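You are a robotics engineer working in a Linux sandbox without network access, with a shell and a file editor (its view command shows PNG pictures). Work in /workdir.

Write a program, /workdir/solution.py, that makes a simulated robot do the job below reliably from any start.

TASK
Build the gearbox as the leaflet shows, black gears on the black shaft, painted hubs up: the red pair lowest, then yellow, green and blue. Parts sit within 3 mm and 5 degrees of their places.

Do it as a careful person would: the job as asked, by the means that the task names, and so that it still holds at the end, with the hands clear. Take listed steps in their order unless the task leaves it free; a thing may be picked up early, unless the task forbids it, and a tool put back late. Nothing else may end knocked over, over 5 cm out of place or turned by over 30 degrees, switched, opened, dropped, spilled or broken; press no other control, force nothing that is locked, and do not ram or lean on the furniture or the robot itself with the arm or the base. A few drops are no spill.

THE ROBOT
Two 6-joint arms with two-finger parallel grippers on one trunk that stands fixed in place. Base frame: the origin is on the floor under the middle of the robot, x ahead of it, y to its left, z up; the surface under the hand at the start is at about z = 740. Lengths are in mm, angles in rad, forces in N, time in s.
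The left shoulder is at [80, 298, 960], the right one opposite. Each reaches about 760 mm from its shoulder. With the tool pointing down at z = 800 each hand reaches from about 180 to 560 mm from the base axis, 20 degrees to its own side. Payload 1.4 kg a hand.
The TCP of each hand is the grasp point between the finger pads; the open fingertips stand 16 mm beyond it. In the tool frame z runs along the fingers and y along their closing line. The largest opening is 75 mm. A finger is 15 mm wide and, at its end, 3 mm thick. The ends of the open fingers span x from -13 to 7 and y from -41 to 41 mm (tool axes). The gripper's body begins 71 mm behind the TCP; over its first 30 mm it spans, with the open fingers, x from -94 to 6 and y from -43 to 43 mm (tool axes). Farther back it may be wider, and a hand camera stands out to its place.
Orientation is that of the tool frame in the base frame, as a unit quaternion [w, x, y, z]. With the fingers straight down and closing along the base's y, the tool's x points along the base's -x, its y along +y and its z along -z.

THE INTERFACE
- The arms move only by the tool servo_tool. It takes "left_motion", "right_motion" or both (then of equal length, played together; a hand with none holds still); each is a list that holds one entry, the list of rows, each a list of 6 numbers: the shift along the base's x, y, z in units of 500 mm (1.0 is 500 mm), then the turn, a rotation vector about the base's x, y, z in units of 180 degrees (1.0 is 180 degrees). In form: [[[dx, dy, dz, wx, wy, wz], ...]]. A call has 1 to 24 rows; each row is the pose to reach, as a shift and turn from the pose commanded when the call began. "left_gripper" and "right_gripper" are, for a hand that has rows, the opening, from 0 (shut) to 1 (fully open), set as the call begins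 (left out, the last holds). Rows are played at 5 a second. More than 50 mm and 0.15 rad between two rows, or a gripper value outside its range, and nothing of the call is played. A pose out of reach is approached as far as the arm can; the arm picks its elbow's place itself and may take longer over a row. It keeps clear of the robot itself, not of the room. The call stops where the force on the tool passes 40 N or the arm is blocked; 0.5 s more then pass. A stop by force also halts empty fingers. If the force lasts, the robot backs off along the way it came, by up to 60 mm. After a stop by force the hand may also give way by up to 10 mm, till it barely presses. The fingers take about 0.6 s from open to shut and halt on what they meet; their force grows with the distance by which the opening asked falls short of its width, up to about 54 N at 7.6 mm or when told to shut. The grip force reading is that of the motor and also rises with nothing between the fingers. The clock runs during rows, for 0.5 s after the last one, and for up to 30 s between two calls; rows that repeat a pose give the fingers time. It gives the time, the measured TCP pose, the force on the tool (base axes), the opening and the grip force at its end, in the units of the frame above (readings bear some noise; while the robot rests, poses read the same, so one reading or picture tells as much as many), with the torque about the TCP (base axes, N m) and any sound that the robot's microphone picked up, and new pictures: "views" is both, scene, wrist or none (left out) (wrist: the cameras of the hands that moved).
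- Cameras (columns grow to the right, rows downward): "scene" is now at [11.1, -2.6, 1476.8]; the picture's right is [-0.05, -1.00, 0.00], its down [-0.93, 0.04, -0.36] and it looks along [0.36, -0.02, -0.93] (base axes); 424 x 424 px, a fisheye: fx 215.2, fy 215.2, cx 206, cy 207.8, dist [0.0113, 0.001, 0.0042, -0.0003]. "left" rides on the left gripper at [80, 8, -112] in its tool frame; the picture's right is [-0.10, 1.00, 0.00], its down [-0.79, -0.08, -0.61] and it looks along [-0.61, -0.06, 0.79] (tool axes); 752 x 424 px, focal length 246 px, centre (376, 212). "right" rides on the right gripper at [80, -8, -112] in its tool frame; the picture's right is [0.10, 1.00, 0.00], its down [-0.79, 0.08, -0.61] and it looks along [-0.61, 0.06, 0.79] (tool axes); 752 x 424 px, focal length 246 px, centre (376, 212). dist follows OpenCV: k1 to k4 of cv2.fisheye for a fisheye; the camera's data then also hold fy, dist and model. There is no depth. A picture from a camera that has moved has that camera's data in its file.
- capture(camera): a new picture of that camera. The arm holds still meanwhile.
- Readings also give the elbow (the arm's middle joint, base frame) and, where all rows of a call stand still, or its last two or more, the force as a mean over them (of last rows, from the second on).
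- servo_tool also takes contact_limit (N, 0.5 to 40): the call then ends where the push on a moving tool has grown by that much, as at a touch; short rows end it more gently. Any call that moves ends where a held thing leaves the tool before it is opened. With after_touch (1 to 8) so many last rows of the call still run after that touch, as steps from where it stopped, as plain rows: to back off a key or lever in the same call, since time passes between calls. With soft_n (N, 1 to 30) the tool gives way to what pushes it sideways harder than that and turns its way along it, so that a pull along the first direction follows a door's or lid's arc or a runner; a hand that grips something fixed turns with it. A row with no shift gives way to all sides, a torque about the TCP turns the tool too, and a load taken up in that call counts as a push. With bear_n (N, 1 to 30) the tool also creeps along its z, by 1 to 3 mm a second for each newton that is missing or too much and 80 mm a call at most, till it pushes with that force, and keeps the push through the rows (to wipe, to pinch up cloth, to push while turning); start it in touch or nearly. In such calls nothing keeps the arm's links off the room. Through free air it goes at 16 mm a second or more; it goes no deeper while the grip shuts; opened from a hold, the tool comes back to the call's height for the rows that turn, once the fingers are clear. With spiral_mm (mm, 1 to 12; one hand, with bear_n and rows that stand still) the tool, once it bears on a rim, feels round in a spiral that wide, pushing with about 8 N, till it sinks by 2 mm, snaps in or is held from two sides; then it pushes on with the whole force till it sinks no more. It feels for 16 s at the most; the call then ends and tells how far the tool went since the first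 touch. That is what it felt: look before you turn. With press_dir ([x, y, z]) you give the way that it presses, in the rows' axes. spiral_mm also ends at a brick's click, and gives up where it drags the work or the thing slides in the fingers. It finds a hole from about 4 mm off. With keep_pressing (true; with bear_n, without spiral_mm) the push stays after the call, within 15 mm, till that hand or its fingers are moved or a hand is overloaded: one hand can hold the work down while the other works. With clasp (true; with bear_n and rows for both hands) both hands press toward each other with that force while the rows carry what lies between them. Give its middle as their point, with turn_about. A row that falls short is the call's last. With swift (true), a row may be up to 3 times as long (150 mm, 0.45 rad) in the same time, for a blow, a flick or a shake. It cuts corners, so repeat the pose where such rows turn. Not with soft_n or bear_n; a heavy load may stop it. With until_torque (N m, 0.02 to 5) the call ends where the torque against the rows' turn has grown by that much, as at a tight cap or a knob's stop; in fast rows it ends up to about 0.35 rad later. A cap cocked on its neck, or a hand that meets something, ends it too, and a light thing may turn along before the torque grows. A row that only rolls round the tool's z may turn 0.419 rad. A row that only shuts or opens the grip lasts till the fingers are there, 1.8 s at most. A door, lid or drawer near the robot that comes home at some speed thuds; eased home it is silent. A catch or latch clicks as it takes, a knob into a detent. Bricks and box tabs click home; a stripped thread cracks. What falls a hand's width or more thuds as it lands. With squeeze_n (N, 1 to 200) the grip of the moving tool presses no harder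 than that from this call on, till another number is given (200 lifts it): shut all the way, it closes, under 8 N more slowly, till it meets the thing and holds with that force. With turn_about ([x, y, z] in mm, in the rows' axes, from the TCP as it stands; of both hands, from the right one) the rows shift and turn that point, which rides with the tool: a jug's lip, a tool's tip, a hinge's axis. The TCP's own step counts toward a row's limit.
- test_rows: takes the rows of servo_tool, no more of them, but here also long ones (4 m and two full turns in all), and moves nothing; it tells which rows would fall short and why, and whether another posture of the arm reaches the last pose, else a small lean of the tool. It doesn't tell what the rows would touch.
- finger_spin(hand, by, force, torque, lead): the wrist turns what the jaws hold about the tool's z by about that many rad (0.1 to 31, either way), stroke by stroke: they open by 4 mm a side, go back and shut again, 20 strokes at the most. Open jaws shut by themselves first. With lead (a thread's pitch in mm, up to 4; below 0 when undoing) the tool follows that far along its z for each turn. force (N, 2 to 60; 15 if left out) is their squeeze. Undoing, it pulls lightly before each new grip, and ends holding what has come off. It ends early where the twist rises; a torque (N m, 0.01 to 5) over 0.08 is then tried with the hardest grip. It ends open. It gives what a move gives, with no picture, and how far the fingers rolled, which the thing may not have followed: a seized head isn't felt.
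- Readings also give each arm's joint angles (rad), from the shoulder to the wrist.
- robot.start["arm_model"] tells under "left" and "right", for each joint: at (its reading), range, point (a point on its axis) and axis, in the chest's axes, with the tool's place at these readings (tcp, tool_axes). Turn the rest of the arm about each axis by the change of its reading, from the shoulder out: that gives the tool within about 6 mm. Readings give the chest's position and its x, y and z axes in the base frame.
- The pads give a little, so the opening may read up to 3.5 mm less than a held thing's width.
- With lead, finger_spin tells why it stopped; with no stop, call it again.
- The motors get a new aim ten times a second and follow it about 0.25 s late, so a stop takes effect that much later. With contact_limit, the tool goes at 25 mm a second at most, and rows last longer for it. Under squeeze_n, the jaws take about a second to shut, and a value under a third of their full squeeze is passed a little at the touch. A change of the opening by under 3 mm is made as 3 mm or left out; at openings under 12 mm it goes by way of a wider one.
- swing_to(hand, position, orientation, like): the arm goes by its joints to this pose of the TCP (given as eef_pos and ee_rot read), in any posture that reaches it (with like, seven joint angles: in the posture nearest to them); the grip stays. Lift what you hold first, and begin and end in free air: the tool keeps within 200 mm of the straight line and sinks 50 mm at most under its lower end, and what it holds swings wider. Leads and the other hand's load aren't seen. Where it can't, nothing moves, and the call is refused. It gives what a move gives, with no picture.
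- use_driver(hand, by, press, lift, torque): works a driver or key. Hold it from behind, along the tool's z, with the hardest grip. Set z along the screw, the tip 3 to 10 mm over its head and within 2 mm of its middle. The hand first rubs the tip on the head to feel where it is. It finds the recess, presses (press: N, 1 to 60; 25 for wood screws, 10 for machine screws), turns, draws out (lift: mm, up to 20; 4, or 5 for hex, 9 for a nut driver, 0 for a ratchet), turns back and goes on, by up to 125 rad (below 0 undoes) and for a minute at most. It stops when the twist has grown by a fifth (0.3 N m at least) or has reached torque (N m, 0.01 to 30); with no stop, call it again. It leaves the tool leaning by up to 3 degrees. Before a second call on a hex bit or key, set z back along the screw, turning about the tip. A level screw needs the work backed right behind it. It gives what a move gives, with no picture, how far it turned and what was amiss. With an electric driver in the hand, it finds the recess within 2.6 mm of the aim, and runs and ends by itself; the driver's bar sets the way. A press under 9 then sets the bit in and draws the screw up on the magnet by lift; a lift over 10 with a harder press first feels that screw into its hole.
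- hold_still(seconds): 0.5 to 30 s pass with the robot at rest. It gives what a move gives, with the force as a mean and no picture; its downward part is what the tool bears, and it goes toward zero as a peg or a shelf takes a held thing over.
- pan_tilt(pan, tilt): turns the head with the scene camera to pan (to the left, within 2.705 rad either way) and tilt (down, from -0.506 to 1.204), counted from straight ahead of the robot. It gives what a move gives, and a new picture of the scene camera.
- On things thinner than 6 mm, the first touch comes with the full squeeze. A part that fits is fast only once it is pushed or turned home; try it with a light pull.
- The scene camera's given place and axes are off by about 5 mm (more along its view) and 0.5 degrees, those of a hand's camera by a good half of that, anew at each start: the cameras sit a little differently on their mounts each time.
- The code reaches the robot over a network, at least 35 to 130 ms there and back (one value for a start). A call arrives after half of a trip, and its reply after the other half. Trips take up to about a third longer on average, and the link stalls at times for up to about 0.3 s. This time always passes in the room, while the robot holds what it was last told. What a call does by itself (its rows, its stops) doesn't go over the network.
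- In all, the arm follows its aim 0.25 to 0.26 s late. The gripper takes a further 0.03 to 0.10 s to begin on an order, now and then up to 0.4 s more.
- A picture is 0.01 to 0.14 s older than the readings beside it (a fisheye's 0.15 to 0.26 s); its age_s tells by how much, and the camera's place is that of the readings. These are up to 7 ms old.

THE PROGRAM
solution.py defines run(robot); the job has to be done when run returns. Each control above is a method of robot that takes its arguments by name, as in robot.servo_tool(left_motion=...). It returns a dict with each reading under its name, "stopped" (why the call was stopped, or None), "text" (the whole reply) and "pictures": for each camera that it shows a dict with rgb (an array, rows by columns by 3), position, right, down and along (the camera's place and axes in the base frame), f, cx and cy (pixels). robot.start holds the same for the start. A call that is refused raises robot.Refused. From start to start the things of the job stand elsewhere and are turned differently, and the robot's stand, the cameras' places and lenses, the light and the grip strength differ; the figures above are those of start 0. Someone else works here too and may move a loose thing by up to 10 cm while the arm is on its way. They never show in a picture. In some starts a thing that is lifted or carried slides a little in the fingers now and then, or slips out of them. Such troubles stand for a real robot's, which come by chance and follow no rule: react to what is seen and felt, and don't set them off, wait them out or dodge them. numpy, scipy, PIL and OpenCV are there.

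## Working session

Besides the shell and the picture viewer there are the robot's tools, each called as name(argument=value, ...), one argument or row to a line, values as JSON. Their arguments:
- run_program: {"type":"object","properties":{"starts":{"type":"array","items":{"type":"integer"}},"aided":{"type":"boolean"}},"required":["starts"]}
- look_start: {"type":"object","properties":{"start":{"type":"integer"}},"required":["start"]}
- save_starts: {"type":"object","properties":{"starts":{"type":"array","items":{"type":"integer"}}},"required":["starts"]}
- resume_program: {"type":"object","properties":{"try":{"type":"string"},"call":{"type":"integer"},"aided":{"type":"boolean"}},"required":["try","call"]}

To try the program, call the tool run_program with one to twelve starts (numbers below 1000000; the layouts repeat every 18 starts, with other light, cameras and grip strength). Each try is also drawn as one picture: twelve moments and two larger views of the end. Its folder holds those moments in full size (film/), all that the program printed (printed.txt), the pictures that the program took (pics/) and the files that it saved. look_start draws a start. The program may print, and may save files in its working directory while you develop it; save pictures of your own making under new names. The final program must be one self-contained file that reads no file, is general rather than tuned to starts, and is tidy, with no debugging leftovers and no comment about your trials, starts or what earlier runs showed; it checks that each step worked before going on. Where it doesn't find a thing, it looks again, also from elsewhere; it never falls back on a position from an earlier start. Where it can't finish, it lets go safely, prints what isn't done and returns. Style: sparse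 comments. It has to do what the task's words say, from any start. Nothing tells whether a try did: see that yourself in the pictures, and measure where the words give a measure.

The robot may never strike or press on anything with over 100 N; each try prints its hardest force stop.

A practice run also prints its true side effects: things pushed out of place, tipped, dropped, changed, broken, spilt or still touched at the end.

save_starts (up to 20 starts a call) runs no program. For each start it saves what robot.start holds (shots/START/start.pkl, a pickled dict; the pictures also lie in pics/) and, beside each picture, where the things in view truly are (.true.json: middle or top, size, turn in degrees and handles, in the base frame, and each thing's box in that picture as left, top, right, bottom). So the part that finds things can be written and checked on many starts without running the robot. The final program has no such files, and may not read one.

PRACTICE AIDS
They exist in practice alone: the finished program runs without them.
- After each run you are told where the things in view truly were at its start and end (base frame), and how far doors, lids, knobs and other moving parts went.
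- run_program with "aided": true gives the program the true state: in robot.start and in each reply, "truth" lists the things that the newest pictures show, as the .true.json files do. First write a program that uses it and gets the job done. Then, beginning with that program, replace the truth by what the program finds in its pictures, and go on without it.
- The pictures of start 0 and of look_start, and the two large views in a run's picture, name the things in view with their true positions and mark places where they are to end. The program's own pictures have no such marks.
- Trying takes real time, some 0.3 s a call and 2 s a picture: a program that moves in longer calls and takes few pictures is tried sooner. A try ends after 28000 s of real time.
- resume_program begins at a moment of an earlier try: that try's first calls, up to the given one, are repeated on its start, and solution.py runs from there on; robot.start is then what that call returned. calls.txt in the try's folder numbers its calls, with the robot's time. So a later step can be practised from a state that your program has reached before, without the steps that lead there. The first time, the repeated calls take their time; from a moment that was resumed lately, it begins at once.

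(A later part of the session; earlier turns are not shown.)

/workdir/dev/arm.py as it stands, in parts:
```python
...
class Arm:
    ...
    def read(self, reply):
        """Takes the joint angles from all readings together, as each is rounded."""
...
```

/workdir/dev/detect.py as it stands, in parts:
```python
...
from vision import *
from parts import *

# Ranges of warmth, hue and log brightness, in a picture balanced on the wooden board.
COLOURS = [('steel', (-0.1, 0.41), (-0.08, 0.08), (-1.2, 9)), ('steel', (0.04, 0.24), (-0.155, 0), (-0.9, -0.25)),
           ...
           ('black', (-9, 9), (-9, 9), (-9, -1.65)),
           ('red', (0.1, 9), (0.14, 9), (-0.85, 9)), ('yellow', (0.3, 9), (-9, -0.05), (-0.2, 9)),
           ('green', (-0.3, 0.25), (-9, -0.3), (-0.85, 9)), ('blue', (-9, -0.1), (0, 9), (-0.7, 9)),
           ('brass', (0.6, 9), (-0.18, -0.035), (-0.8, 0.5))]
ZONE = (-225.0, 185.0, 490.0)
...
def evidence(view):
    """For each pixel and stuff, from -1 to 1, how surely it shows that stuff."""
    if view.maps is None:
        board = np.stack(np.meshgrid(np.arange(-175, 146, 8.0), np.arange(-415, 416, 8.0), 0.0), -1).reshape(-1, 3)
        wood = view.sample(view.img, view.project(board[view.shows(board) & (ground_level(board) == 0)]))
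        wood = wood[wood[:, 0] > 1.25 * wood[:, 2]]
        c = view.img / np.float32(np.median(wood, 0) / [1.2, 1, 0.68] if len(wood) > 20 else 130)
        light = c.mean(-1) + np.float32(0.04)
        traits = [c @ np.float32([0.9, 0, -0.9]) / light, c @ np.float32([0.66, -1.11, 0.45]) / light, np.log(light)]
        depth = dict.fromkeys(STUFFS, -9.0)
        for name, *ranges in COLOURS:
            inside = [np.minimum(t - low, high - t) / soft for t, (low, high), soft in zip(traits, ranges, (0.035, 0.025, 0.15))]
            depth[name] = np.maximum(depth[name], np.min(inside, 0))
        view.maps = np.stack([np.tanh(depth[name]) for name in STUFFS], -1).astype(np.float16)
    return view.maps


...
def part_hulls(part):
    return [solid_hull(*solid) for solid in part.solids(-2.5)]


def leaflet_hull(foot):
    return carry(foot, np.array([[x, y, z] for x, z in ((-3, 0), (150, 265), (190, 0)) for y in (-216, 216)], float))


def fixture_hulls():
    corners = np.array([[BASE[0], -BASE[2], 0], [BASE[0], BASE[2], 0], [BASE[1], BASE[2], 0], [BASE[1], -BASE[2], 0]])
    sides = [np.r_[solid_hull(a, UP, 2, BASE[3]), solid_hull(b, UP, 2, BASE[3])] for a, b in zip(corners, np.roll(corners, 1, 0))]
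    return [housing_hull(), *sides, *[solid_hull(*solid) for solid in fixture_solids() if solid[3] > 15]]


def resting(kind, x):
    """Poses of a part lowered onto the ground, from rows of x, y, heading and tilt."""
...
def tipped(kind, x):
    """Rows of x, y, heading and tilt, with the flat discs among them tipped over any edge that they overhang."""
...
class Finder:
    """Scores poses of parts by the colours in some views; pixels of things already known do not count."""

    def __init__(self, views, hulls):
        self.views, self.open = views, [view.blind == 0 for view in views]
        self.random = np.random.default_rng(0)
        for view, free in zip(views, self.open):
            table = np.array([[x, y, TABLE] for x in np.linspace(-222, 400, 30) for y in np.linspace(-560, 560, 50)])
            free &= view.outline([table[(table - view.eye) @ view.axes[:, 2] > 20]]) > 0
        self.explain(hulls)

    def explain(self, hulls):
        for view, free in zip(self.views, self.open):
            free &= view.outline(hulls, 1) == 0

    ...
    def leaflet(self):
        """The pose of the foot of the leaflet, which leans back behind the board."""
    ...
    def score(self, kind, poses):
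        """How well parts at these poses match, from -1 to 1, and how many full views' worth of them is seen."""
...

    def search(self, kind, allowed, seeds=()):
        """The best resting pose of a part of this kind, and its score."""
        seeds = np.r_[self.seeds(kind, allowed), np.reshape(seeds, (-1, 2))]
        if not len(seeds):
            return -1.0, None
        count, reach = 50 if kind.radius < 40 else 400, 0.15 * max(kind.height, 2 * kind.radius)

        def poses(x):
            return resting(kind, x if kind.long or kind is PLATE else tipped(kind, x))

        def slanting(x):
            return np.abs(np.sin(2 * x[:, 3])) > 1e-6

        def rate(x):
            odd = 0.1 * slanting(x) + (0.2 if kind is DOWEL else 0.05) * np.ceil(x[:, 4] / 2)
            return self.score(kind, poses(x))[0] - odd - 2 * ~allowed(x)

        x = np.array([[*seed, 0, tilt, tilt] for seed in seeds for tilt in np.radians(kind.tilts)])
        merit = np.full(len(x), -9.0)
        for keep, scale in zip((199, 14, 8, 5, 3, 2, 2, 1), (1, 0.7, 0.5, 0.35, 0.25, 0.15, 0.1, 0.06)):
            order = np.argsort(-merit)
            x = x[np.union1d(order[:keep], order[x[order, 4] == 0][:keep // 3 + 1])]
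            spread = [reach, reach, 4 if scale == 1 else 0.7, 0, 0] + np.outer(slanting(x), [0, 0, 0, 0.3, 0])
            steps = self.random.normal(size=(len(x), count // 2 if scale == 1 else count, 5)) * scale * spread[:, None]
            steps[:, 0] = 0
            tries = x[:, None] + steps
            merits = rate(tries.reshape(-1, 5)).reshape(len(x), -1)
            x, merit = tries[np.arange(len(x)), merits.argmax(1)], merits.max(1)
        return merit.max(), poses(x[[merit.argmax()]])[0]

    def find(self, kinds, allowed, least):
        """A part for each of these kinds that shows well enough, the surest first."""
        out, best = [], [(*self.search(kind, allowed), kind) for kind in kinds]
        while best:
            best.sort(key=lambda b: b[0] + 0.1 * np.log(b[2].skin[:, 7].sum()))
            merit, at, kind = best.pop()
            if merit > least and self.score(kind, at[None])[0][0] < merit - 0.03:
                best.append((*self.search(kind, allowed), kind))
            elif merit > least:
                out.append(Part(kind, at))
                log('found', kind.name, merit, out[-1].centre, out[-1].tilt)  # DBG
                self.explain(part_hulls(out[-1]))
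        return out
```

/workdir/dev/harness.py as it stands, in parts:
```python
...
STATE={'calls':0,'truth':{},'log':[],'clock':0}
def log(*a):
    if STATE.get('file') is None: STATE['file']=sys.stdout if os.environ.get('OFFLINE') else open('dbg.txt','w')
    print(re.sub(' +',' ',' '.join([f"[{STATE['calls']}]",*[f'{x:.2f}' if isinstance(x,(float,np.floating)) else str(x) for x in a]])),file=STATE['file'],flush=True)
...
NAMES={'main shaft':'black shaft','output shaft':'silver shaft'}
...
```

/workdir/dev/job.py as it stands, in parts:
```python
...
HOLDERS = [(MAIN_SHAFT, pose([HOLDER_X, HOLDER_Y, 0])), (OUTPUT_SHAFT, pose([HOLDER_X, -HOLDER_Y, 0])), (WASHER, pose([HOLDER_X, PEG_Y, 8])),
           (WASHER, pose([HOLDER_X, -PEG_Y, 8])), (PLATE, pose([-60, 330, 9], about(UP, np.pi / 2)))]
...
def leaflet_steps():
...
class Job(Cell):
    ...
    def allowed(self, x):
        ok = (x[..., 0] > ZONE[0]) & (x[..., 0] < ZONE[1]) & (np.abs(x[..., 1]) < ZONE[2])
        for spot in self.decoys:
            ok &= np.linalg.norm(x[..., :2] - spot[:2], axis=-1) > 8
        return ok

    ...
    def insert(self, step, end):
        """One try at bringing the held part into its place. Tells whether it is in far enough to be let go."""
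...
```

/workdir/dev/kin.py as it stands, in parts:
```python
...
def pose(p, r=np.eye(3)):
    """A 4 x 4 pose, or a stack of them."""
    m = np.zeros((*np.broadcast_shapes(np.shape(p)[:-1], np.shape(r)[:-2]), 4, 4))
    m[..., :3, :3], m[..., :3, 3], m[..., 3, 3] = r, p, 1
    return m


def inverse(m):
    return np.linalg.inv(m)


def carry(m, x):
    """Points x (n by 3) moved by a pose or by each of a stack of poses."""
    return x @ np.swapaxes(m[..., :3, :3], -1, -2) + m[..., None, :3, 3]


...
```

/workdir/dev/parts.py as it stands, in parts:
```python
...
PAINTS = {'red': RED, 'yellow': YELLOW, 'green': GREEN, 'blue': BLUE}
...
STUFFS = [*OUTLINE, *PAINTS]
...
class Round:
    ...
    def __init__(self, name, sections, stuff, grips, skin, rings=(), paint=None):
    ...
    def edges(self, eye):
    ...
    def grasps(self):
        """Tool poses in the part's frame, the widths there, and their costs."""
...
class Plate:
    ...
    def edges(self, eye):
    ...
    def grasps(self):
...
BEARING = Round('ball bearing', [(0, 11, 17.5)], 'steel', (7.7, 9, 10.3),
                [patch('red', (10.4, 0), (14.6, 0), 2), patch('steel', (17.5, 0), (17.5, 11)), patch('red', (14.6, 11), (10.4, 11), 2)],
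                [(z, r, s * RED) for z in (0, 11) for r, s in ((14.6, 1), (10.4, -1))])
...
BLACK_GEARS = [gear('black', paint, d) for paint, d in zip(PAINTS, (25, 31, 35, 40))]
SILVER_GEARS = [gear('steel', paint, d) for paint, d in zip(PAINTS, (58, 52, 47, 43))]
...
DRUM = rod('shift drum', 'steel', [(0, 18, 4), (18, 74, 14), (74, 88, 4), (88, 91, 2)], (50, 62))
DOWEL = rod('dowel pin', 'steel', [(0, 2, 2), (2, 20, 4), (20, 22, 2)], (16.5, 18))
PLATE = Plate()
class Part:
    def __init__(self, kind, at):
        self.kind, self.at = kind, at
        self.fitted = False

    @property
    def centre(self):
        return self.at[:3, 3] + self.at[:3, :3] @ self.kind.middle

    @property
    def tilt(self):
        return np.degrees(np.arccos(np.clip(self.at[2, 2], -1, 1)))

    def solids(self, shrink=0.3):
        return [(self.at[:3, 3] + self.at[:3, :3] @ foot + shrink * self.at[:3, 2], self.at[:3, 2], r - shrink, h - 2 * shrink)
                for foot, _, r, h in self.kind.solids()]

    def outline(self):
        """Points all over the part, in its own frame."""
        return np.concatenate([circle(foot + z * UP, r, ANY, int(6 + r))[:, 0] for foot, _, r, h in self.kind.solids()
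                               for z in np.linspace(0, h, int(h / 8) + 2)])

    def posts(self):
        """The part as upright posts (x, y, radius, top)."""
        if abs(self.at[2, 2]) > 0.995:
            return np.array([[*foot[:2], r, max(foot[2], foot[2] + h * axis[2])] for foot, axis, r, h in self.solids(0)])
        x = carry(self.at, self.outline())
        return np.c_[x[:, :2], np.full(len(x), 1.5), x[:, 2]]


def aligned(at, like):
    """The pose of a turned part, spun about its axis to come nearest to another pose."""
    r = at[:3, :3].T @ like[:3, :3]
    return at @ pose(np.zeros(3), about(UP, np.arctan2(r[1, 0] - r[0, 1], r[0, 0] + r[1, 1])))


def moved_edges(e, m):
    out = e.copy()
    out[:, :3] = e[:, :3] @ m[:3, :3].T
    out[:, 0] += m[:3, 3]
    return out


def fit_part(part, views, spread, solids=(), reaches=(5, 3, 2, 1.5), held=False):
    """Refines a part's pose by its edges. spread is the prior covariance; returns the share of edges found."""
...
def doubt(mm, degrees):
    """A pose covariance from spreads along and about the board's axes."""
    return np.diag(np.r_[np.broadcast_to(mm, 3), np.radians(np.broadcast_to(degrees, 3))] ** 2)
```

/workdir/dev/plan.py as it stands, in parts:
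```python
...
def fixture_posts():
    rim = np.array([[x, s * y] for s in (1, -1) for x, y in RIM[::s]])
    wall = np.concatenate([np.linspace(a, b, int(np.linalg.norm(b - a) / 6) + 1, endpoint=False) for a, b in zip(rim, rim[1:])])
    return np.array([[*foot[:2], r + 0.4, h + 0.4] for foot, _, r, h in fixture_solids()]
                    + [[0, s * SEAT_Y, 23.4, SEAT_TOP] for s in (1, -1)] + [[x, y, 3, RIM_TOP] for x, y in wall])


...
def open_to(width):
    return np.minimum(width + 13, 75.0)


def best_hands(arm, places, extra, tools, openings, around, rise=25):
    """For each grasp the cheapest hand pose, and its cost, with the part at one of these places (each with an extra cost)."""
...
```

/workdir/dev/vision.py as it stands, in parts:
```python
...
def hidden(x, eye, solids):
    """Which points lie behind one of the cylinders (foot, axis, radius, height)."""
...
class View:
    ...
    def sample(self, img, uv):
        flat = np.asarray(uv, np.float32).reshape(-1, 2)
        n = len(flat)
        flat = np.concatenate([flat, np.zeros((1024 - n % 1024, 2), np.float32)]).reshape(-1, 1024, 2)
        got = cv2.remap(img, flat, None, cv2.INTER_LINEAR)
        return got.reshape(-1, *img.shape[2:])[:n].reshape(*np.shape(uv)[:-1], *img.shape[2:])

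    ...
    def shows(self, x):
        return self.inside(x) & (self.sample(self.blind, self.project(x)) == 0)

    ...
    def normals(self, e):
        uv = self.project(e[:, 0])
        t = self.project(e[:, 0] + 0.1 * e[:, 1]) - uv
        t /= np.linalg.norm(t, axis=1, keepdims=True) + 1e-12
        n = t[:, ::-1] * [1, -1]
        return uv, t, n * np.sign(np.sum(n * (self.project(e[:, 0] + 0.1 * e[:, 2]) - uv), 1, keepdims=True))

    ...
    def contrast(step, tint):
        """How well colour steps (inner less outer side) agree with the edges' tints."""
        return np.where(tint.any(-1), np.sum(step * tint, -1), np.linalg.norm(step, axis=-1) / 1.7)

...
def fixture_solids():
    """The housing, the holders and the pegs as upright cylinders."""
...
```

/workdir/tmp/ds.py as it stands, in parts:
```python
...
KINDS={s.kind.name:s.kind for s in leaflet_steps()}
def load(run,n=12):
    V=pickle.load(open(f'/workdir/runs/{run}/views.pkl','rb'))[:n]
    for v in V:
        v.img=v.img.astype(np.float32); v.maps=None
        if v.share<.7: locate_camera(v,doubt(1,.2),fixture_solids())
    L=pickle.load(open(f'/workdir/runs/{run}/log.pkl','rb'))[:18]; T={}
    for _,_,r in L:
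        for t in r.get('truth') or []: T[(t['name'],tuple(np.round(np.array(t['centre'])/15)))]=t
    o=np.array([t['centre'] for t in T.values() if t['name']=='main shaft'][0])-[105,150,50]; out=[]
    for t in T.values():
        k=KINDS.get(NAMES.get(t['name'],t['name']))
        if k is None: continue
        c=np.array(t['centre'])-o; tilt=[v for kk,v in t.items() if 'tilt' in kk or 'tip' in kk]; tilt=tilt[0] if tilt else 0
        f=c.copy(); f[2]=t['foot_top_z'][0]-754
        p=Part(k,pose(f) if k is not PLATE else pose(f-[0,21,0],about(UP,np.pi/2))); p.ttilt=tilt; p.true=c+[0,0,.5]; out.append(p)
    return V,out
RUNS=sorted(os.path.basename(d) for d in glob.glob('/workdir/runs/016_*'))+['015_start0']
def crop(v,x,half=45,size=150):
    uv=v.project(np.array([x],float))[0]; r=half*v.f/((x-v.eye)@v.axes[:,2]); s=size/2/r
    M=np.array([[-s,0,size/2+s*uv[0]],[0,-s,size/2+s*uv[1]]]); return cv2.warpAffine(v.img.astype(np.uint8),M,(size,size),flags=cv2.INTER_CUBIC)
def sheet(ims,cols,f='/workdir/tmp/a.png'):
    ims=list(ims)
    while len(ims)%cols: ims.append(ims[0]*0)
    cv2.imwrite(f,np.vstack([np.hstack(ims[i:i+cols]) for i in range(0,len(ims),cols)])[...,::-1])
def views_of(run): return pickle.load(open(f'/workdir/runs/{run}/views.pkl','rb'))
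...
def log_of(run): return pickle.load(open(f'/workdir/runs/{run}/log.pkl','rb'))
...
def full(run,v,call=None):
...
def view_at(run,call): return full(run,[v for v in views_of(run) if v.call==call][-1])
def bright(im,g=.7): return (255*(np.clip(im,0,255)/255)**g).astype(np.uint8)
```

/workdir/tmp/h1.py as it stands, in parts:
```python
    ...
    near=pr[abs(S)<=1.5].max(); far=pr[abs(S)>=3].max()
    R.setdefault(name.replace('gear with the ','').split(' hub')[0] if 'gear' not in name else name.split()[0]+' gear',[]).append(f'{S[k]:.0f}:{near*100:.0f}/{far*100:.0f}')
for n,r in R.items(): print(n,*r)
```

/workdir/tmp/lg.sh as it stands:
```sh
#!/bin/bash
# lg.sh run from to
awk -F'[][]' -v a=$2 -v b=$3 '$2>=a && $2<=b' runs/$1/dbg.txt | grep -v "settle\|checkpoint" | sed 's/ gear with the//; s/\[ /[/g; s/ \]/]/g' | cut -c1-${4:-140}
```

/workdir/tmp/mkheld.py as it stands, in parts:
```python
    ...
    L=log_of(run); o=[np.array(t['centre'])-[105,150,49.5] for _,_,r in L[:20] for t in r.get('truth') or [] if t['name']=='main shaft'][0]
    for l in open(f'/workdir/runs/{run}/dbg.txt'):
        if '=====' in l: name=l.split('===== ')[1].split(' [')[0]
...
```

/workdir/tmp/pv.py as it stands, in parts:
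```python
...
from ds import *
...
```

```bash
cd /workdir; cp -r dev olddev/dev_017 2>/dev/null; python3 - <<'E'
import re
p='dev/detect.py'; s=open(p).read()
a=s.index("    def search(self, kind, allowed, seeds=()):"); b=s.index("    def find(self")
new='''    def polish(self, kind, at, vague=2.5):
        """Fits a pose to the edges. Returns a merit from colours and edges, the share of edges found, and the pose."""
        part = Part(kind, at)
        views = sorted([view for view in self.views if view.shows(part.centre[None])[0] or len(self.views) < 3],
                       key=lambda view: np.linalg.norm(view.eye - part.centre))[:4]
        spread = doubt([vague, vague, 0.3], [0.3, 0.3, vague]) if part.level else doubt([vague, vague, 0.7], [2, 2, 4])
        share = fit_part(part, views, spread, self.solids)
        if share < 0.4:
            part.at = at
        quality = self.score(kind, part.at[None])[0][0]
        return quality + 0.8 * max(share - 0.4, 0), share, part.at if kind is PLATE else aligned(part.at, at)

    def search(self, kind, allowed, seeds=None, tilts=None):
        """The best resting pose of a part of this kind, and its merit."""
        seeds = np.reshape(self.seeds(kind, allowed) if seeds is None else seeds, (-1, 2))
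        if not len(seeds):
            return -1.0, None
        count, reach = 50 if kind.radius < 40 else 400, 0.15 * max(kind.height, 2 * kind.radius)

        def poses(x):
            return resting(kind, x if kind.long or kind is PLATE else tipped(kind, x))

        def slanting(x):
            return np.abs(np.sin(2 * x[:, 3])) > 1e-6

        def rarity(x):
            return 0.1 * slanting(x) + (0.2 if kind is DOWEL else 0.05) * np.ceil(x[:, 4] / 2) + 2 * ~allowed(x)

        x = np.array([[*seed, 0, tilt, tilt] for seed in seeds for tilt in np.radians(tilts or kind.tilts)])
        for keep, scale in zip((4, 3, 2, 2, 1, 1, 1, 1), (1, 0.7, 0.5, 0.35, 0.25, 0.15, 0.1, 0.06)):
            spread = [reach, reach, 4 if scale == 1 else 0.7, 0, 0] + np.outer(slanting(x), [0, 0, 0, 0.3, 0])
            steps = self.random.normal(size=(len(x), count // 2 if len(x) > 20 else count, 5)) * scale * spread[:, None]
            steps[:, 0] = 0
            tries = (x[:, None] + steps).reshape(-1, 5)
            merits = (self.score(kind, poses(tries))[0] - rarity(tries)).reshape(len(x), -1)
            x, merit = tries.reshape(steps.shape)[np.arange(len(x)), merits.argmax(1)], merits.max(1)
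            order = np.argsort(-merit)
            order = order[merit[order] > merit.max() - 0.35 - scale]
            x = np.concatenate([x[order][x[order, 4] == tilt][:keep] for tilt in np.unique(x[:, 4])])
        found = [self.polish(kind, at) for at in poses(x)]
        STATE['families'] = [(round(np.degrees(r[4])), round(f[0], 2), round(f[1], 2)) for r, f in zip(x, found)]  # DBG
        return max([(merit - odd, at) for (merit, _, at), odd in zip(found, rarity(x))], key=lambda f: f[0])

'''
s=s[:a]+new+s[b:]
s=s.replace('''    def __init__(self, views, hulls):
        self.views, self.open = views, [view.blind == 0 for view in views]''','''    def __init__(self, views, hulls, solids=()):
        self.views, self.open, self.solids = views, [view.blind == 0 for view in views], solids''')
s=s.replace('''        out, best = [], [(*self.search(kind, allowed), kind) for kind in kinds]
        while best:
            best.sort(key=lambda b: b[0] + 0.1 * np.log(b[2].skin[:, 7].sum()))
            merit, at, kind = best.pop()
            if merit > least and self.score(kind, at[None])[0][0] < merit - 0.03:
                best.append((*self.search(kind, allowed), kind))
            elif merit > least:''','''        def candidate(kind):
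            merit, at = self.search(kind, allowed)
            return merit, at, kind, None if at is None else self.score(kind, at[None])[0][0]

        out, best = [], [candidate(kind) for kind in kinds]
        while best:
            best.sort(key=lambda b: b[0] + 0.1 * np.log(b[2].skin[:, 7].sum()))
            merit, at, kind, quality = best.pop()
            if merit > least and abs(self.score(kind, at[None])[0][0] - quality) > 0.05:
                best.append(candidate(kind))
            elif merit > least:''')
s=s.replace("                log('found', kind.name, merit, out[-1].centre, out[-1].tilt)  # DBG","                out[-1].merit = merit; log('found', kind.name, merit, out[-1].centre, out[-1].tilt)  # DBG")
s=s.replace("from parts import *\n","from parts import *\nfrom harness import STATE  # DBG\n",1)
open(p,'w').write(s)
p='dev/parts.py'; s=open(p).read()
s=s.replace('''    def solids(self, shrink=0.3):''','''    @property
    def level(self):
        return abs(self.at[2, 2]) > 0.999

    def solids(self, shrink=0.3):''')
open(p,'w').write(s)
E
cat > tmp/d1.py <<'E'
import sys,time; sys.path.insert(0,'/workdir/tmp')
from ds import *
from detect import *
builtins.log=lambda *a:None
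def zone(x): return (x[...,0]>ZONE[0])&(x[...,0]<ZONE[1])&(abs(x[...,1])<ZONE[2])
for run in [r for r in RUNS if len(sys.argv)<2 or r.split('start')[1] in sys.argv[1:]]:
    V,T=load(run); t0=time.time(); out=[]
    F=Finder(V,fixture_hulls(),fixture_solids()); found=[]; L=F.leaflet(); F.explain([leaflet_hull(L)])
    for k,at in HOLDERS: F.explain(part_hulls(Part(k,at)))
    P=F.find([*SILVER_GEARS,BEARING,BEARING,*BLACK_GEARS[::-1],DRUM,DOWEL,DOWEL],zone,.1)
    for p in P:
        k=p.kind; t=min([t for t in T if t.kind is k],key=lambda t:np.linalg.norm(t.true-p.centre))
        e=np.linalg.norm(t.true-p.centre)
        if e>2.5 or p.merit<.5 or abs(p.tilt-t.ttilt)>5 or k is DOWEL or t.ttilt>2: out.append(f"{k.name[:2]}{(k.paint or '')[:1]} {p.merit*100:.0f}"+(f' e{e:.0f}' if e>1.5 else '')+(f" t{p.tilt:.0f}/{t.ttilt}" if p.tilt>1 or t.ttilt else '')+(f' !!!{p.centre.round()}' if e>4 else ''))
    t1=time.time()-t0; q2=[round(100*F.search(k,zone)[0]) for k in (DOWEL,DRUM,BLACK_GEARS[0],BEARING)]
    print(run[9:],len(P),f'{t1:.0f}s','|'.join(out),'false',*q2,flush=True)
E
export OPENBLAS_NUM_THREADS=1; (python3 tmp/d1.py 19 20 21 22 23 24 > tmp/o1.txt 2>&1 &  python3 tmp/d1.py 27 29 30 31 33 34 0 > tmp/o2.txt 2>&1; wait); cat tmp/o1.txt tmp/o2.txt
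```

```text
19 13 29s sib 88 t26/27|blr 46 t90/90|sig 33 e12 t40/25 !!![ 152. -338.    7.]|do 73|do 49 false 14 -16 5 2
20 13 21s do 77|do 74|blb 27 t26/27 false 1 25 3 -3
21 13 20s sig 70 t24/25|do 65|blr 32 e7 t90/180 !!![-214.  239.   -1.]|do 41 false 19 -5 2 2
22 13 20s ba 97 t39/40|siy 67 t29/32|sib 38 e4 t155/24|do 72|do 58 false 14 -11 7 -1
23 13 19s sib 66 t35/39|sig 50 e2|do 67|do 59|bly 34 t39/45 false 15 -15 3 3
24 13 21s sib 75 t30/31|blb 48 e2 t32/36|do 34|do 58 false 18 0 6 9
27 13 27s do 71|do 73|blr 18 e2 t180/180 false 26 1 3 12
29 13 22s siy 95 t27/27|sir 90 t24/25|ba 73 t52/52|do 64 e2|do 88 false 8 -7 2 -3
30 13 22s sir 90 t22/22|sig 65 t33/35|do 81|do 65|blr 47 false 15 5 5 1
31 13 23s blb 71 t35/37|do 91|do 58 false 3 23 4 -32
33 13 22s bly 45 t40/45|do 59|do 58 false 20 -14 2 3
34 13 32s do 90|do 66 false 2 -1 3 -18
0 13 27s blg 46|do 71|do 61 false -1 4 2 -20
```

```bash
cd /workdir; cat > tmp/d3.py <<'E'
# d3.py start:kindidx ...   crops of survey views, families
import sys,time; sys.path.insert(0,'/workdir/tmp')
from ds import *
from detect import *
builtins.log=lambda *a:None
def zone(x): return (x[...,0]>ZONE[0])&(x[...,0]<ZONE[1])&(abs(x[...,1])<ZONE[2])
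ims=[]
for a in sys.argv[1:]:
    st,nm=a.split(':'); run=[r for r in RUNS if r.split('start')[1]==st][0]
    V,T=load(run); k=[k for k in KINDS.values() if k.name[:2]+(k.paint or '')[:1]==nm][0]; t=[t for t in T if t.kind is k][0]
    F=Finder(V,fixture_hulls(),fixture_solids()); F.explain([leaflet_hull(F.leaflet())])
    m,at=F.search(k,zone,t.true[:2]); p=Part(k,at); print(a,t.true,t.ttilt,'->',p.centre,round(p.tilt),STATE['families'])
    W=sorted([v for v in V if v.shows(t.true[None])[0]],key=lambda v:np.linalg.norm(v.eye-t.true))[:3]
    for v in (W*3)[:3]:
        ims.append(bright(crop(v,t.true,40,150)))
    for v,st in zip([W[0],W[0],(W*2)[1]],(k.stuff,k.paint or k.stuff,k.paint or k.stuff)):
        w=copy.copy(v); w.img=np.repeat((evidence(v)[...,STUFFS.index(st),None].astype(np.float32)+1)*127,3,-1); w.img[~F.open[V.index(v)]]*=[.4,.4,1]; w.img[~F.open[V.index(v)],2]=150
        ims.append(crop(w,t.true,40,150))
sheet(ims,6)
E
python3 tmp/d3.py 19:sig 22:sib 21:blr 27:blr 20:blb
```

```text
19:sig [ 162.  -342.     2.5] 25 -> [ 162.38 -342.46    1.63] 23 [(0, np.float64(0.37), np.float64(0.52)), (35, np.float64(0.39), np.float64(0.28)), (90, np.float64(0.03), 0.0), (145, np.float64(0.38), 0.0), (180, np.float64(0.38), 0.0)]
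22:sib [ 165.  -361.     0.5] 24 -> [ 164.26 -361.19   -2.22] 156 [(0, np.float64(0.35), np.float64(0.38)), (35, np.float64(0.41), np.float64(0.3)), (90, np.float64(0.11), 0.0), (145, np.float64(0.47), 0.0), (180, np.float64(0.47), 0.0)]
21:blr [-213.   243.    -7.5] 180 -> [-214.42  237.15   -1.5 ] 90 [(0, np.float64(-0.01), np.float64(0.08)), (35, np.float64(0.39), 0.0), (90, np.float64(0.37), 0.0), (145, np.float64(0.39), 0.0), (180, np.float64(0.39), 0.0)]
27:blr [-217.   232.    -7.5] 180 -> [-219.71  231.56   -7.5 ] 180 [(0, np.float64(-0.11), 0.0), (35, np.float64(0.24), 0.0), (90, np.float64(0.2), 0.0), (145, np.float64(0.35), 0.0), (180, np.float64(0.28), 0.0)]
20:blb [-69.  433.    1.5] 27 -> [-69.87 431.18   2.42] 33 [(0, np.float64(0.27), np.float64(0.42)), (35, np.float64(0.42), np.float64(0.51)), (90, np.float64(0.16), 0.0), (145, np.float64(0.23), np.float64(0.2)), (180, np.float64(0.22), np.float64(0.23))]
```

View /workdir/tmp/a.png

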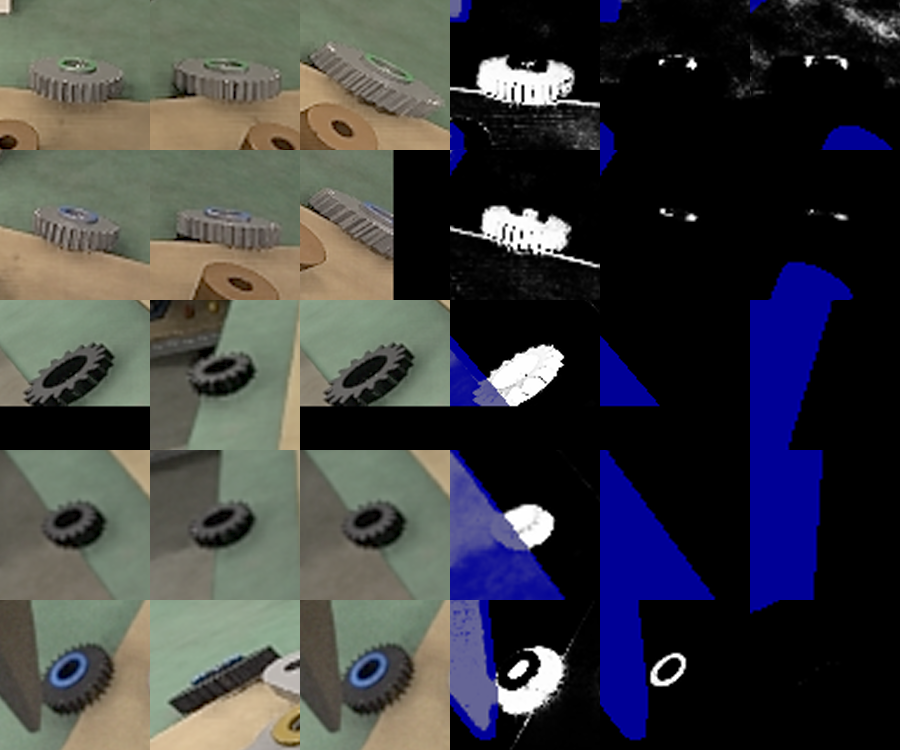

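```bash
cd /workdir; grep "=====\|refine\|search" runs/017_start22/dbg.txt | sed 's/ gear with the//; s/\[ /[/g; s/ \]/]/g' | cut -c1-90 | sed -n 16,60p; 
```

```text
[103] ===== black red hub [-132.38 268.21 6.5] 0.00
[105] refine 0.38 0.56 share 1.00 [-0.42 0.38 -0.01]
[106] refine 0.59 0.61 share 0.67 [0.09 0.02 -0.01]
[128] ===== silver red hub [-45.32 -350.31 6.5] 0.00
[131] refine 0.70 0.78 share 0.76 [0.72 0.96 -0.01]
[132] refine 0.31 0.33 share 0.94 [0.3 -0.22 0.02]
[149] ===== black yellow hub [140.85 362.45 6.5] 0.00
[152] refine 0.43 0.47 share 1.00 [-0.17 0.3 0.05]
[153] refine 0.23 0.23 share 0.97 [0.12 -0.77 -0.01]
[168] ===== silver yellow hub [-185.44 -252.44 4.17] 28.36
[171] search 0.77 0.82 [-185.42 -252.79 4.17] 28.39
[172] search 0.67 0.77 [-185.58 -253.22 4.19] 28.17
[185] ===== silver yellow hub [-140. -302. 6.5] 0.00
[187] refine 0.40 0.68 share 0.86 [2.5 0.04 0.]
[188] refine 0.33 0.34 share 0.99 [-0.75 -0.45 -0.02]
[207] ===== black green hub [-24.86 157.17 6.5] 0.00
[210] refine 0.67 0.66 share 1.00 [-0.35 0.15 0.04]
[211] refine 0.41 0.46 share 1.00 [-0.15 0.18 -0.04]
[226] ===== silver green hub [55.57 -306.4 6.5] 0.00
[229] refine 0.69 0.68 share 0.78 [0.23 0.21 0.]
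[230] refine 0.24 0.47 share 0.86 [-0.31 -0.54 0.03]
[247] ===== black blue hub [-159.74 85.72 6.5] 0.00
[250] refine 0.61 0.68 share 1.00 [0.07 0.61 0.05]
[251] refine 0.44 0.49 share 0.90 [-0.34 0.32 -0.04]
[266] ===== silver blue hub [162.51 -359.86 -1.76] 154.87
[270] ===== silver blue hub [163.64 -361.92 -2.06] 155.83
[271] search 0.44 0.54 [162.33 -360.34 -1.71] 154.70
[272] search 0.65 0.59 [165.96 -360.3 0.38] 22.44
[289] ===== silver blue hub [-144.5 -54.5 21.5] 90.00
[293] search 0.37 0.61 [-140.61 -58.95 21.5] 90.00
[293] ===== silver blue hub [-140.61 -58.95 21.5] 90.00
[295] search 0.48 0.61 [-142.95 -59.96 21.5] 90.00
[296] search 0.71 0.69 [-142.74 -59.84 21.5] 90.00
[313] ===== silver blue hub [-144.5 -294.5 6.5] 0.00
[315] refine 0.39 0.63 share 0.70 [1.26 0.18 0.03]
[316] refine 0.48 0.56 share 0.96 [-0.33 -0.06 -0.02]
[335] ===== thrust washer [105. 225. 9.] 0.00
[338] refine 0.79 0.82 share 0.79 [-0.02 0.69 0.02]
[339] refine 0.37 0.47 share 0.68 [-0.18 -0.57 -0.01]
[354] ===== thrust washer [105. -225. 9.] 0.00
[356] refine 0.73 0.59 share 0.93 [0.26 -0.46 0.02]
[356] search 0.73 0.74 [111.74 -223.63 1.] 0.00
[357] refine 0.62 0.61 share 0.73 [-0.07 0.14 0.02]
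[379] ===== shift drum [-109.67 -197.37 45.5] 0.00
[380] refine 0.70 0.65 share 0.74 [-0.89 -1.62 -0.08]
```

```bash
cd /workdir; python3 - <<'E'
import sys; sys.path.insert(0,'/workdir/tmp')
from ds import *
ims=[]
for c,x,st in ((271,[165,-361,1],'blue'),(272,[165,-361,1],'blue'),(152,[141,362,8],'yellow'),(153,[141,362,8],'yellow'),(188,[-140,-302,8],'yellow'),(230,[55,-306,8],'green')):
    v=view_at('017_start22',c); x=np.array(x,float); w=copy.copy(v); w.img=np.repeat((evidence(v)[...,STUFFS.index(st),None].astype(np.float32)+1)*127,3,-1); w.img[v.blind>0]=[0,0,120]
    ims+=[crop(v,x,28,150),crop(w,x,28,150)]
sheet(ims,6)
E
```

```text
(no output)
```

View /workdir/tmp/a.png

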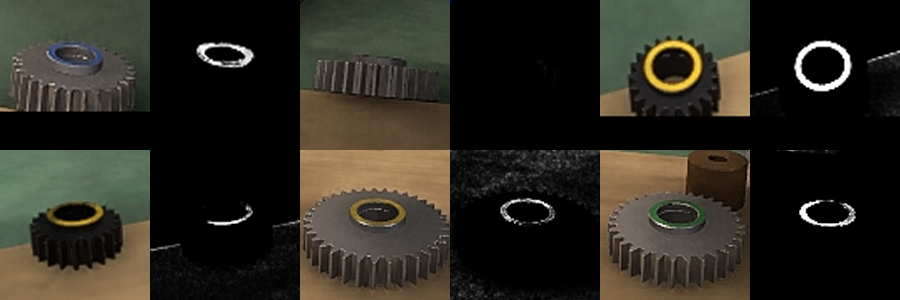

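```bash
cd /workdir; python3 - <<'E'
p='dev/detect.py'; s=open(p).read()
s=s.replace("""           ('red', (0.1, 9), (0.14, 9), (-0.85, 9)), ('yellow', (0.3, 9), (-9, -0.05), (-0.2, 9)),
""","""           ('red', (0.1, 9), (0.14, 9), (-0.85, 9)), ('yellow', (0.3, 9), (-9, -0.05), (-0.2, 9)),
           ('yellow', (0.6, 9), (-9, -0.07), (-0.9, 9)),
""")
s=s.replace("""        view.maps = np.stack(""","""        for name in PAINTS:
            depth[name] = cv2.dilate(np.float32(depth[name]), np.ones((3, 1)))
        view.maps = np.stack(""")
s=s.replace("[(round(np.degrees(r[4])), round(f[0], 2), round(f[1], 2)) for","['%d:%.2f/%.2f' % (np.degrees(r[4]), f[0], f[1]) for")
open(p,'w').write(s)
E
export OPENBLAS_NUM_THREADS=1; (python3 tmp/d1.py 19 20 21 22 23 24 > tmp/o1.txt 2>&1 &  python3 tmp/d1.py 27 29 30 31 33 34 0 > tmp/o2.txt 2>&1; wait); cat tmp/o1.txt tmp/o2.txt
```

```text
19 13 32s sib 90 t26/27|sig 41 t23/25|blr 46 t90/90|do 79|do 48 false 10 24 6 -3
20 13 32s do 81|do 68|blb 36 t26/27 false 5 25 3 -15
21 13 34s sig 72 t24/25|do 65|blr 33 e8 t90/180 !!![-215.  239.   -1.]|do 36 false 9 -7 5 2
22 13 31s ba 99 t39/40|siy 72 t29/32|sib 38 e4 t155/24|do 67|do 65 false 14 -10 5 4
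23 13 26s sib 67 t35/39|bly 50 t41/45|do 65|do 56 false 13 -10 2 0
24 13 28s sib 79 t30/31|blb 59 e2 t34/36|do 44|do 56 false 19 -6 5 6
27 13 35s do 68|do 71|blr 17 t180/180 false 26 1 3 8
29 13 29s siy 98 t27/27|sir 93 t24/25|ba 78 t51/52|do 67 e2|do 83 false 13 -5 3 -2
30 13 30s sir 92 t22/22|sig 69 t34/35|do 84|do 59 false 8 6 4 2
31 13 31s blb 75 t35/37|do 90|do 58 false 1 21 4 -31
33 13 29s bly 67 t42/45|do 59|do 59 false 17 -20 6 3
34 13 30s do 86|do 65 false 2 -3 5 -22
0 13 30s do 73|do 57 false 11 1 3 -10
```

```bash
cd /workdir; tmp/lg.sh 017_start21 85 99 120; python3 - <<'E'
import sys; sys.path.insert(0,'/workdir/tmp')
from ds import *
run='017_start21'
cp=pickle.load(open(sorted(glob.glob(f'runs/{run}/cp_*.pkl'))[0],'rb')); print(cp['leaflet'])
ims=[]
for c in (95,96):
    v=view_at(run,c); F=Finder([v],[*fixture_hulls(),leaflet_hull(cp['leaflet'])]); im=v.img.copy(); im[~F.open[0]]*=[.7,.7,1.1]
    ims.append(bright(im)[::-1,::-1][150:,100:650])
sheet(ims,2)
E
```

```text
[89] entered None [5.47 18.38 34.53] [0.7, 0.3, 0.7]
[90] spiral [14.32 14.33 14.86] [-3.3, 1.1, 13.1] 
[91] down None [12.03 16.57 13.7] end 14.00 [1.6, -1.2, 4.3]
[93] placed 0.52 -0.28
[93] truth placed [0. 0. -0.5] [0]
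[93] ===== silver shaft [105. -150. 47.] 0.00
[93] plan right cost 1.24 pick 0.13 pitch 35.00 width 15.00 own 0.50 via None
[96] refine 0.20 0.20 share 0.85 [0.79 -0.1 -0.08]
[96] search 0.20 0.48 [143.96 -131.33 47.] 0.00
[96] refine 0.46 0.44 share 0.29 [38.92 19.21 0.]
[96] FAILED the silver shaft has moved
[96] ===== silver shaft [143.96 -131.33 47.] 0.00
[96] plan right cost 1.37 pick 0.19 pitch 45.00 width 15.00 own 0.50 via None
[97] refine 0.27 0.38 share 0.28 [-0.5 1.59 0.]
[97] search 0.27 0.61 [171.47 -114.12 33.] 0.00
[97] refine 0.56 0.52 share 0.23 [27.72 16.43 -14.]
[97] FAILED the silver shaft has moved
[97] ===== silver shaft [171.47 -114.12 33.] 0.00
[97] plan right cost 1.54 pick 0.26 pitch 55.00 width 15.00 own 0.51 via None
[99] refine -0.09 0.06 share 0.07 [-0.1 -2.28 -0.05]
[99] search -0.09 0.65 [172.14 -121.17 33.] 0.00
[99] refine 0.63 0.61 share 0.36 [-0.3 -6.76 -0.03]
[[  0.99  -0.14   0.   213.  ]
 [  0.14   0.99   0.   -52.  ]
 [  0.     0.     1.   -14.  ]
 [  0.     0.     0.     1.  ]]Traceback (most recent call last):
  File "<stdin>", line 7, in <module>
  File "/workdir/tmp/ds.py", line 43, in view_at
    def view_at(run,call): return full(run,[v for v in views_of(run) if v.call==call][-1])
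                                           ~~~~~~~~~~~~~~~~~~~~~~~~~~~~~~~~~~~~~~~~~~^^^^
IndexError: list index out of range
```

```bash
cd /workdir; python3 - <<'E'
import sys; sys.path.insert(0,'/workdir/tmp')
from ds import *
run='017_start21'
cp=pickle.load(open(sorted(glob.glob(f'runs/{run}/cp_*.pkl'))[0],'rb'))
ims=[]
for c in (96,99):
    v=view_at(run,c); F=Finder([v],[*fixture_hulls(),leaflet_hull(cp['leaflet'])]); im=v.img.copy(); im[~F.open[0]]*=[.6,.6,1.1]
    ims.append(bright(im)[::-1,::-1][100:,130:630])
sheet(ims,2)
E
```

```text
(no output)
```

View /workdir/tmp/a.png

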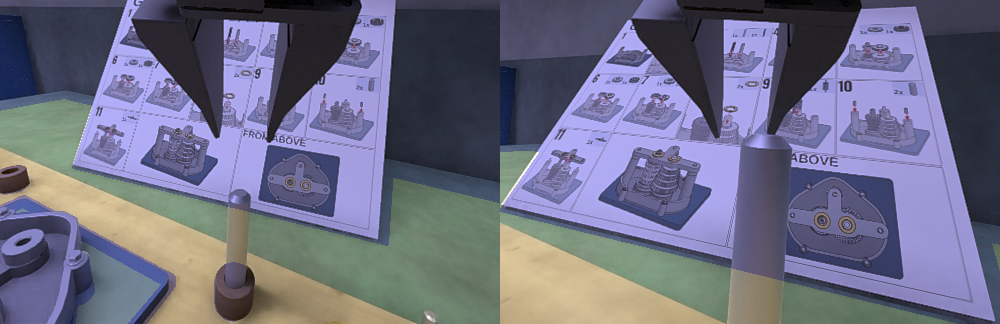

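```bash
cd /workdir; cat > tmp/s1.py <<'E'
import sys; sys.path.insert(0,'/workdir/tmp')
from ds import *
rng=np.random.default_rng(0); R={}
for run in sys.argv[1:]:
    L=log_of(run); o=[np.array(t['centre'])-[105,150,49.5] for _,_,r in L[:20] for t in r.get('truth') or [] if t['name']=='main shaft'][0]
    LF=pickle.load(open(sorted(glob.glob(f'/workdir/runs/{run}/cp_*.pkl'))[0],'rb'))['leaflet']; done=set(); VV={v.call:v for v in views_of(run)}
    for l in open(f'/workdir/runs/{run}/dbg.txt'):
        if '=====' in l: name=l.split('===== ')[1].split(' [')[0]; c0=np.array(l.split('[')[2].split(']')[0].split(),float)
        if ' refine ' in l or ' search ' in l:
            c=int(l[1:l.index(']')])
            if c in done or c not in VV: continue
            done.add(c); k=KINDS[name]
            T=[t for t in L[c][2].get('truth') or [] if NAMES.get(t['name'],t['name'])==name]
            if not T: continue
            t=min(T,key=lambda t:np.linalg.norm(t['centre']-o-c0)); tc=np.array(t['centre'])-o
            if t['tilt']>1 or k is PLATE or np.linalg.norm(tc-c0)>15: continue
            v=full(run,VV[c]); F=Finder([v],[*fixture_hulls(),leaflet_hull(LF)],fixture_solids())
            f=tc-k.middle; f[2]=c0[2]-k.middle[2]
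            m,s,at=F.polish(k,pose(f+[1.2,-1,0])); seen=F.score(k,at[None])[1][0]; nul=[]
            for d in (12,40):
                a=rng.uniform(0,6.3); n=F.polish(k,pose(f+d*np.array([np.cos(a),np.sin(a),0]))); nul.append(n[0])
            R.setdefault(name if 'gear' not in name else name.split()[0]+' gear',[]).append([m,s,seen,*(at[:2,3]-f[:2]),*nul])
for n,r in R.items():
    r=np.array(r); print(n,len(r),'merit',np.sort(r[:,0])[:4],'share',np.sort(r[:,1])[:3],'seen',np.sort(r[:,2])[:2],'err',r[:,3:5].mean(0),r[:,3:5].std(0),'null12',np.sort(r[:,5])[-3:],'null40',np.sort(r[:,6])[-3:])
E
python3 tmp/s1.py 017_start{7,10,19,21,22,23}
```

```text
ball bearing 24 merit [0.59 0.88 0.9  1.  ] share [0.68 0.73 0.74] seen [1.01 1.03] err [-0.56 -0.04] [0.43 0.62] null12 [-0.28 -0.23 -0.13] null40 [-0.79 -0.77 -0.77]
black shaft 11 merit [0.42 0.43 0.47 0.49] share [0.48 0.49 0.51] seen [0.12 0.25] err [ 1.38 -0.42] [0.92 0.27] null12 [0.1  0.77 0.79] null40 [0.   0.   0.69]
silver shaft 11 merit [0.45 0.46 0.64 0.65] share [0.69 0.81 0.81] seen [0.31 0.33] err [0.96 0.06] [0.45 0.36] null12 [-0.17  0.52  0.54] null40 [0.   0.14 0.32]
black gear 36 merit [0.08 0.09 0.3  0.64] share [0.   0.   0.35] seen [0.25 0.36] err [-0.14  0.2 ] [0.68 0.5 ] null12 [-0.25 -0.24 -0.2 ] null40 [0. 0. 0.]
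silver gear 36 merit [0.49 0.65 0.89 0.9 ] share [0.65 0.67 0.69] seen [1.   1.09] err [-0.2  -0.43] [0.63 0.32] null12 [-0.07 -0.05  0.08] null40 [0. 0. 0.]
thrust washer 12 merit [0.55 0.56 0.91 0.97] share [0.66 0.71 0.71] seen [1.24 1.32] err [0.11 0.07] [0.27 0.62] null12 [-0.55 -0.53 -0.07] null40 [-0.87 -0.52  0.  ]
shift drum 4 merit [0.67 0.82 0.9  0.92] share [0.54 0.61 0.69] seen [1.08 1.11] err [ 0.94 -1.01] [0.18 0.87] null12 [-0.2  -0.09  0.39] null40 [-0.76 -0.75 -0.75]
dowel pin 13 merit [-0.17  0.12  0.28  0.87] share [0.6  0.62 0.63] seen [0.7  1.03] err [-0.17 -0.28] [0.42 0.62] null12 [-0.24 -0.14  0.12] null40 [-0.49 -0.42 -0.2 ]
```

```bash
cd /workdir; cat > tmp/s2.py <<'E'
import sys; sys.path.insert(0,'/workdir/tmp')
from ds import *
def strength(view,e,tol=.5):
    uv,t,n=view.normals(e); s=np.arange(-tol-.75,tol+.8,.5)
    line=uv[:,None]+s[:,None]*n[:,None]
    prof=sum(view.sample(view.img,line+k*t[:,None]) for k in (-1,0,1))/3
    a,b=prof[:,:-3],prof[:,3:]
    g=view.contrast(a-b,e[:,None,3])/(np.minimum(a,b).mean(-1)+25)
    return np.tanh(g/.25).max(1)
def ev(st,steps,v):
    sol=fixture_solids()+[s for q in steps for s in Part(q.kind,q.at).solids()]
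    p=Part(st.kind,st.at); sh=fit_part(p,[v],doubt([.7,.7,2],[1,1,1]),sol,(3,2,1.5))
    e=moved_edges(p.kind.edges(carry(inverse(p.at),v.eye[None])[0]),p.at); e=e[v.shows(e[:,0])&~hidden(e[:,0],v.eye,p.solids()+sol)]
    return sh,strength(v,e).mean() if len(e) else 0,len(e)
R={}
for run in sys.argv[1:]:
    VV={v.call:v for v in views_of(run)}; S=leaflet_steps(); i=-1; last=None
    for l in open(f'/workdir/runs/{run}/dbg.txt'):
        if '=====' in l: name=l.split('===== ')[1].split(' [')[0]; fresh=True
        if '] placed' in l and fresh:
            fresh=False; c=int(l[1:l.index(']')]); i+=1
            if i>=len(S) or S[i].kind.name!=name: break
            v=full(run,VV[c]); n=name if 'gear' not in name else name.split()[0]+' gear'
            R.setdefault(n,[[],[]])[0].append(ev(S[i],S[:i],v))
            if i+1<len(S):
                name2=S[i+1].kind.name; n=name2 if 'gear' not in name2 else name2.split()[0]+' gear'
                R.setdefault(n,[[],[]])[1].append(ev(S[i+1],S[:i+1],v))
for n,(a,b) in R.items():
    a,b=np.array(a),np.array(b); print(n,len(a),'share',np.sort(a[:,0])[:4],'null',np.sort(b[:,0])[-3:],'| strength',np.sort(a[:,1])[:4],'null',np.sort(b[:,1])[-3:],'n',a[:,2].min())
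E
python3 tmp/s2.py 017_start{7,10,19,21,22,23}
```

```text
ball bearing 12 share [0.73 0.74 0.79 0.8 ] null [0.18 0.19 0.2 ] | strength [0.74 0.75 0.75 0.76] null [0.3 0.3 0.4] n 87.0
black shaft 6 share [0.3  0.46 0.48 0.51] null [0.12 0.14 0.15] | strength [0.35 0.69 0.79 0.87] null [0.11 0.12 0.12] n 114.0
silver shaft 5 share [0.52 0.79 0.82 0.83] null [0.21 0.25 0.3 ] | strength [0.61 0.74 0.74 0.75] null [0.27 0.28 0.38] n 109.0
black gear 14 share [0.   0.38 0.81 0.84] null [0.   0.15 0.17] | strength [0.08 0.56 0.79 0.82] null [0.06 0.19 0.2 ] n 37.0
silver gear 14 share [0.   0.44 0.5  0.57] null [0.11 0.11 0.12] | strength [-0.02  0.43  0.48  0.57] null [0.06 0.06 0.13] n 35.0
thrust washer 6 share [0.65 0.71 0.78 0.79] null [0.21 0.22 0.24] | strength [0.58 0.67 0.68 0.77] null [0.17 0.23 0.33] n 84.0
shift drum 3 share [0.62 0.71 0.71] null [0.08 0.4  0.62] | strength [0.71 0.77 0.8 ] null [0.11 0.4  0.47] n 125.0
dowel pin 4 share [0.49 0.64 0.68 0.72] null [0.27 0.4  0.4 ] | strength [0.54 0.7  0.7  0.72] null [0.22 0.23 0.29] n 46.0
end plate 1 share [0.83] null [0.25] | strength [0.72] null [0.27] n 220.0
```

```bash
cd /workdir; cat > tmp/p3.py <<'E'
import sys,time; sys.path.insert(0,'/workdir/tmp')
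from ds import *
builtins.log=lambda *a:None
def pickcost(arms,p,around):
    tools,w,own=p.kind.grasps(); out=[]
    for a in arms:
        c,h=best_hands(a,p.at@p.kind.spins,0.,tools,open_to(w),around); out.append((c+own).min())
    return min(out)
for run in [r for r in RUNS if r.split('start')[1] in sys.argv[1:]]:
    cp=pickle.load(open(f'/workdir/runs/{run}/cp_17.pkl','rb')); arms=[]
    for x in cp['arms']: a=Arm.__new__(Arm); a.__dict__.update(x); arms.append(a)
    P=[Part(KINDS[n],a) for n,a in pickle.load(open(f'/workdir/tmp/world_{run}.pkl','rb'))]
    LF=pose([205,-52,-14]); out=[]
    for st in leaflet_steps():
        p=min([p for p in P if p.kind is st.kind and not p.fitted],key=lambda p:np.linalg.norm(p.centre-st.at[:3,3]*5))
        c=pickcost(arms,p,(np.concatenate([fixture_posts(),*[q.posts() for q in P if q is not p]]),LF))
        if c>2.5:
            c0=pickcost(arms,p,(np.concatenate([fixture_posts(),*[q.posts() for q in P if q is not p and not q.fitted]]),LF))
            out.append(f'{p.kind.name[:2]}{(p.kind.paint or "")[:1]} {p.centre.round()} {c:.1f}/{c0:.1f}')
        p.at=st.at; p.fitted=True
    print(run[9:],arms[0].board[:2,3].round(),*out,flush=True)
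E
export OPENBLAS_NUM_THREADS=1; (python3 tmp/p3.py 19 20 21 22 23 24 > tmp/o1.txt 2>&1 &  python3 tmp/p3.py 27 29 30 31 33 34 0 > tmp/o2.txt 2>&1; wait); cat tmp/o1.txt tmp/o2.txt; grep "found dowel" runs/017_start23/dbg.txt; grep -A8 "= dowel" runs/017_start23/dbg.txt | grep "plan\|====\|FAIL" | cut -c1-150 | head
```

```text
19 [514. -88.]
20 [520.  11.]
21 [529.  59.]
22 [580.  20.] sib [ 165. -361.    1.] 3.5/3.5
23 [529. -40.]
24 [532.  59.]
27 [520. -43.]
29 [526. -49.]
30 [526. -85.]
31 [511. -97.]
33 [526.  17.]
34 [535. -40.]
0 [520.  62.]
[16] found dowel pin 0.52 [122.34 -14.27 11. ] 0.00
[16] found dowel pin 0.30 [-128.2 272.45 11. ] 0.00
[479] ===== dowel pin [-128.2 272.45 11. ] 0.00
[479] plan left cost 0.33 pick 0.06 pitch 25.00 width 8 own 0.11 via None
[497] ===== dowel pin [122.34 -14.27 11. ] 0.00
[497] plan right cost 0.79 pick 0.34 pitch 50.00 width 8 own 0.11 via None
[524] FAILED the dowel pin was not where it had been seen
[544] FAILED no dowel pin can be taken
```

```bash
cd /workdir; tmp/lg.sh 017_start23 497 560 130 | grep -v "view " | head -24; python3 - <<'E'
import sys; sys.path.insert(0,'/workdir/tmp')
from ds import *
run='017_start23'; L=log_of(run)
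o=[np.array(t['centre'])-[105,150,49.5] for _,_,r in L[:20] for t in r.get('truth') or [] if t['name']=='main shaft'][0]; last=None
for k,(n,kw,r) in enumerate(L):
    for t in r.get('truth') or []:
        if t['name']=='dowel pin':
            c=np.array(t['centre'])-o
            if abs(c[1])<60 and c[2]<40 and (last is None or np.abs(c-last).max()>2): print(k,c,t['tilt']); last=c
E
python3 tmp/pv.py 1 2 130 630 100 424 017_start23:499 500
```

```text
[497] placed 0.49 1.18
[497] truth placed [1. 0. -0.5] [0]
[497] ===== dowel pin [122.34 -14.27 11.] 0.00
[497] plan right cost 0.79 pick 0.34 pitch 50.00 width 8 own 0.11 via None
[500] refine -0.40 -0.32 share 0.67 [-1.8 -1.26 -0.11]
[500] search -0.40 0.04 [137.2 20.26 4.] 90.00
[524] FAILED the dowel pin was not where it had been seen
[544] FAILED no dowel pin can be taken
0 [122.  -15.   10.5] 0
```

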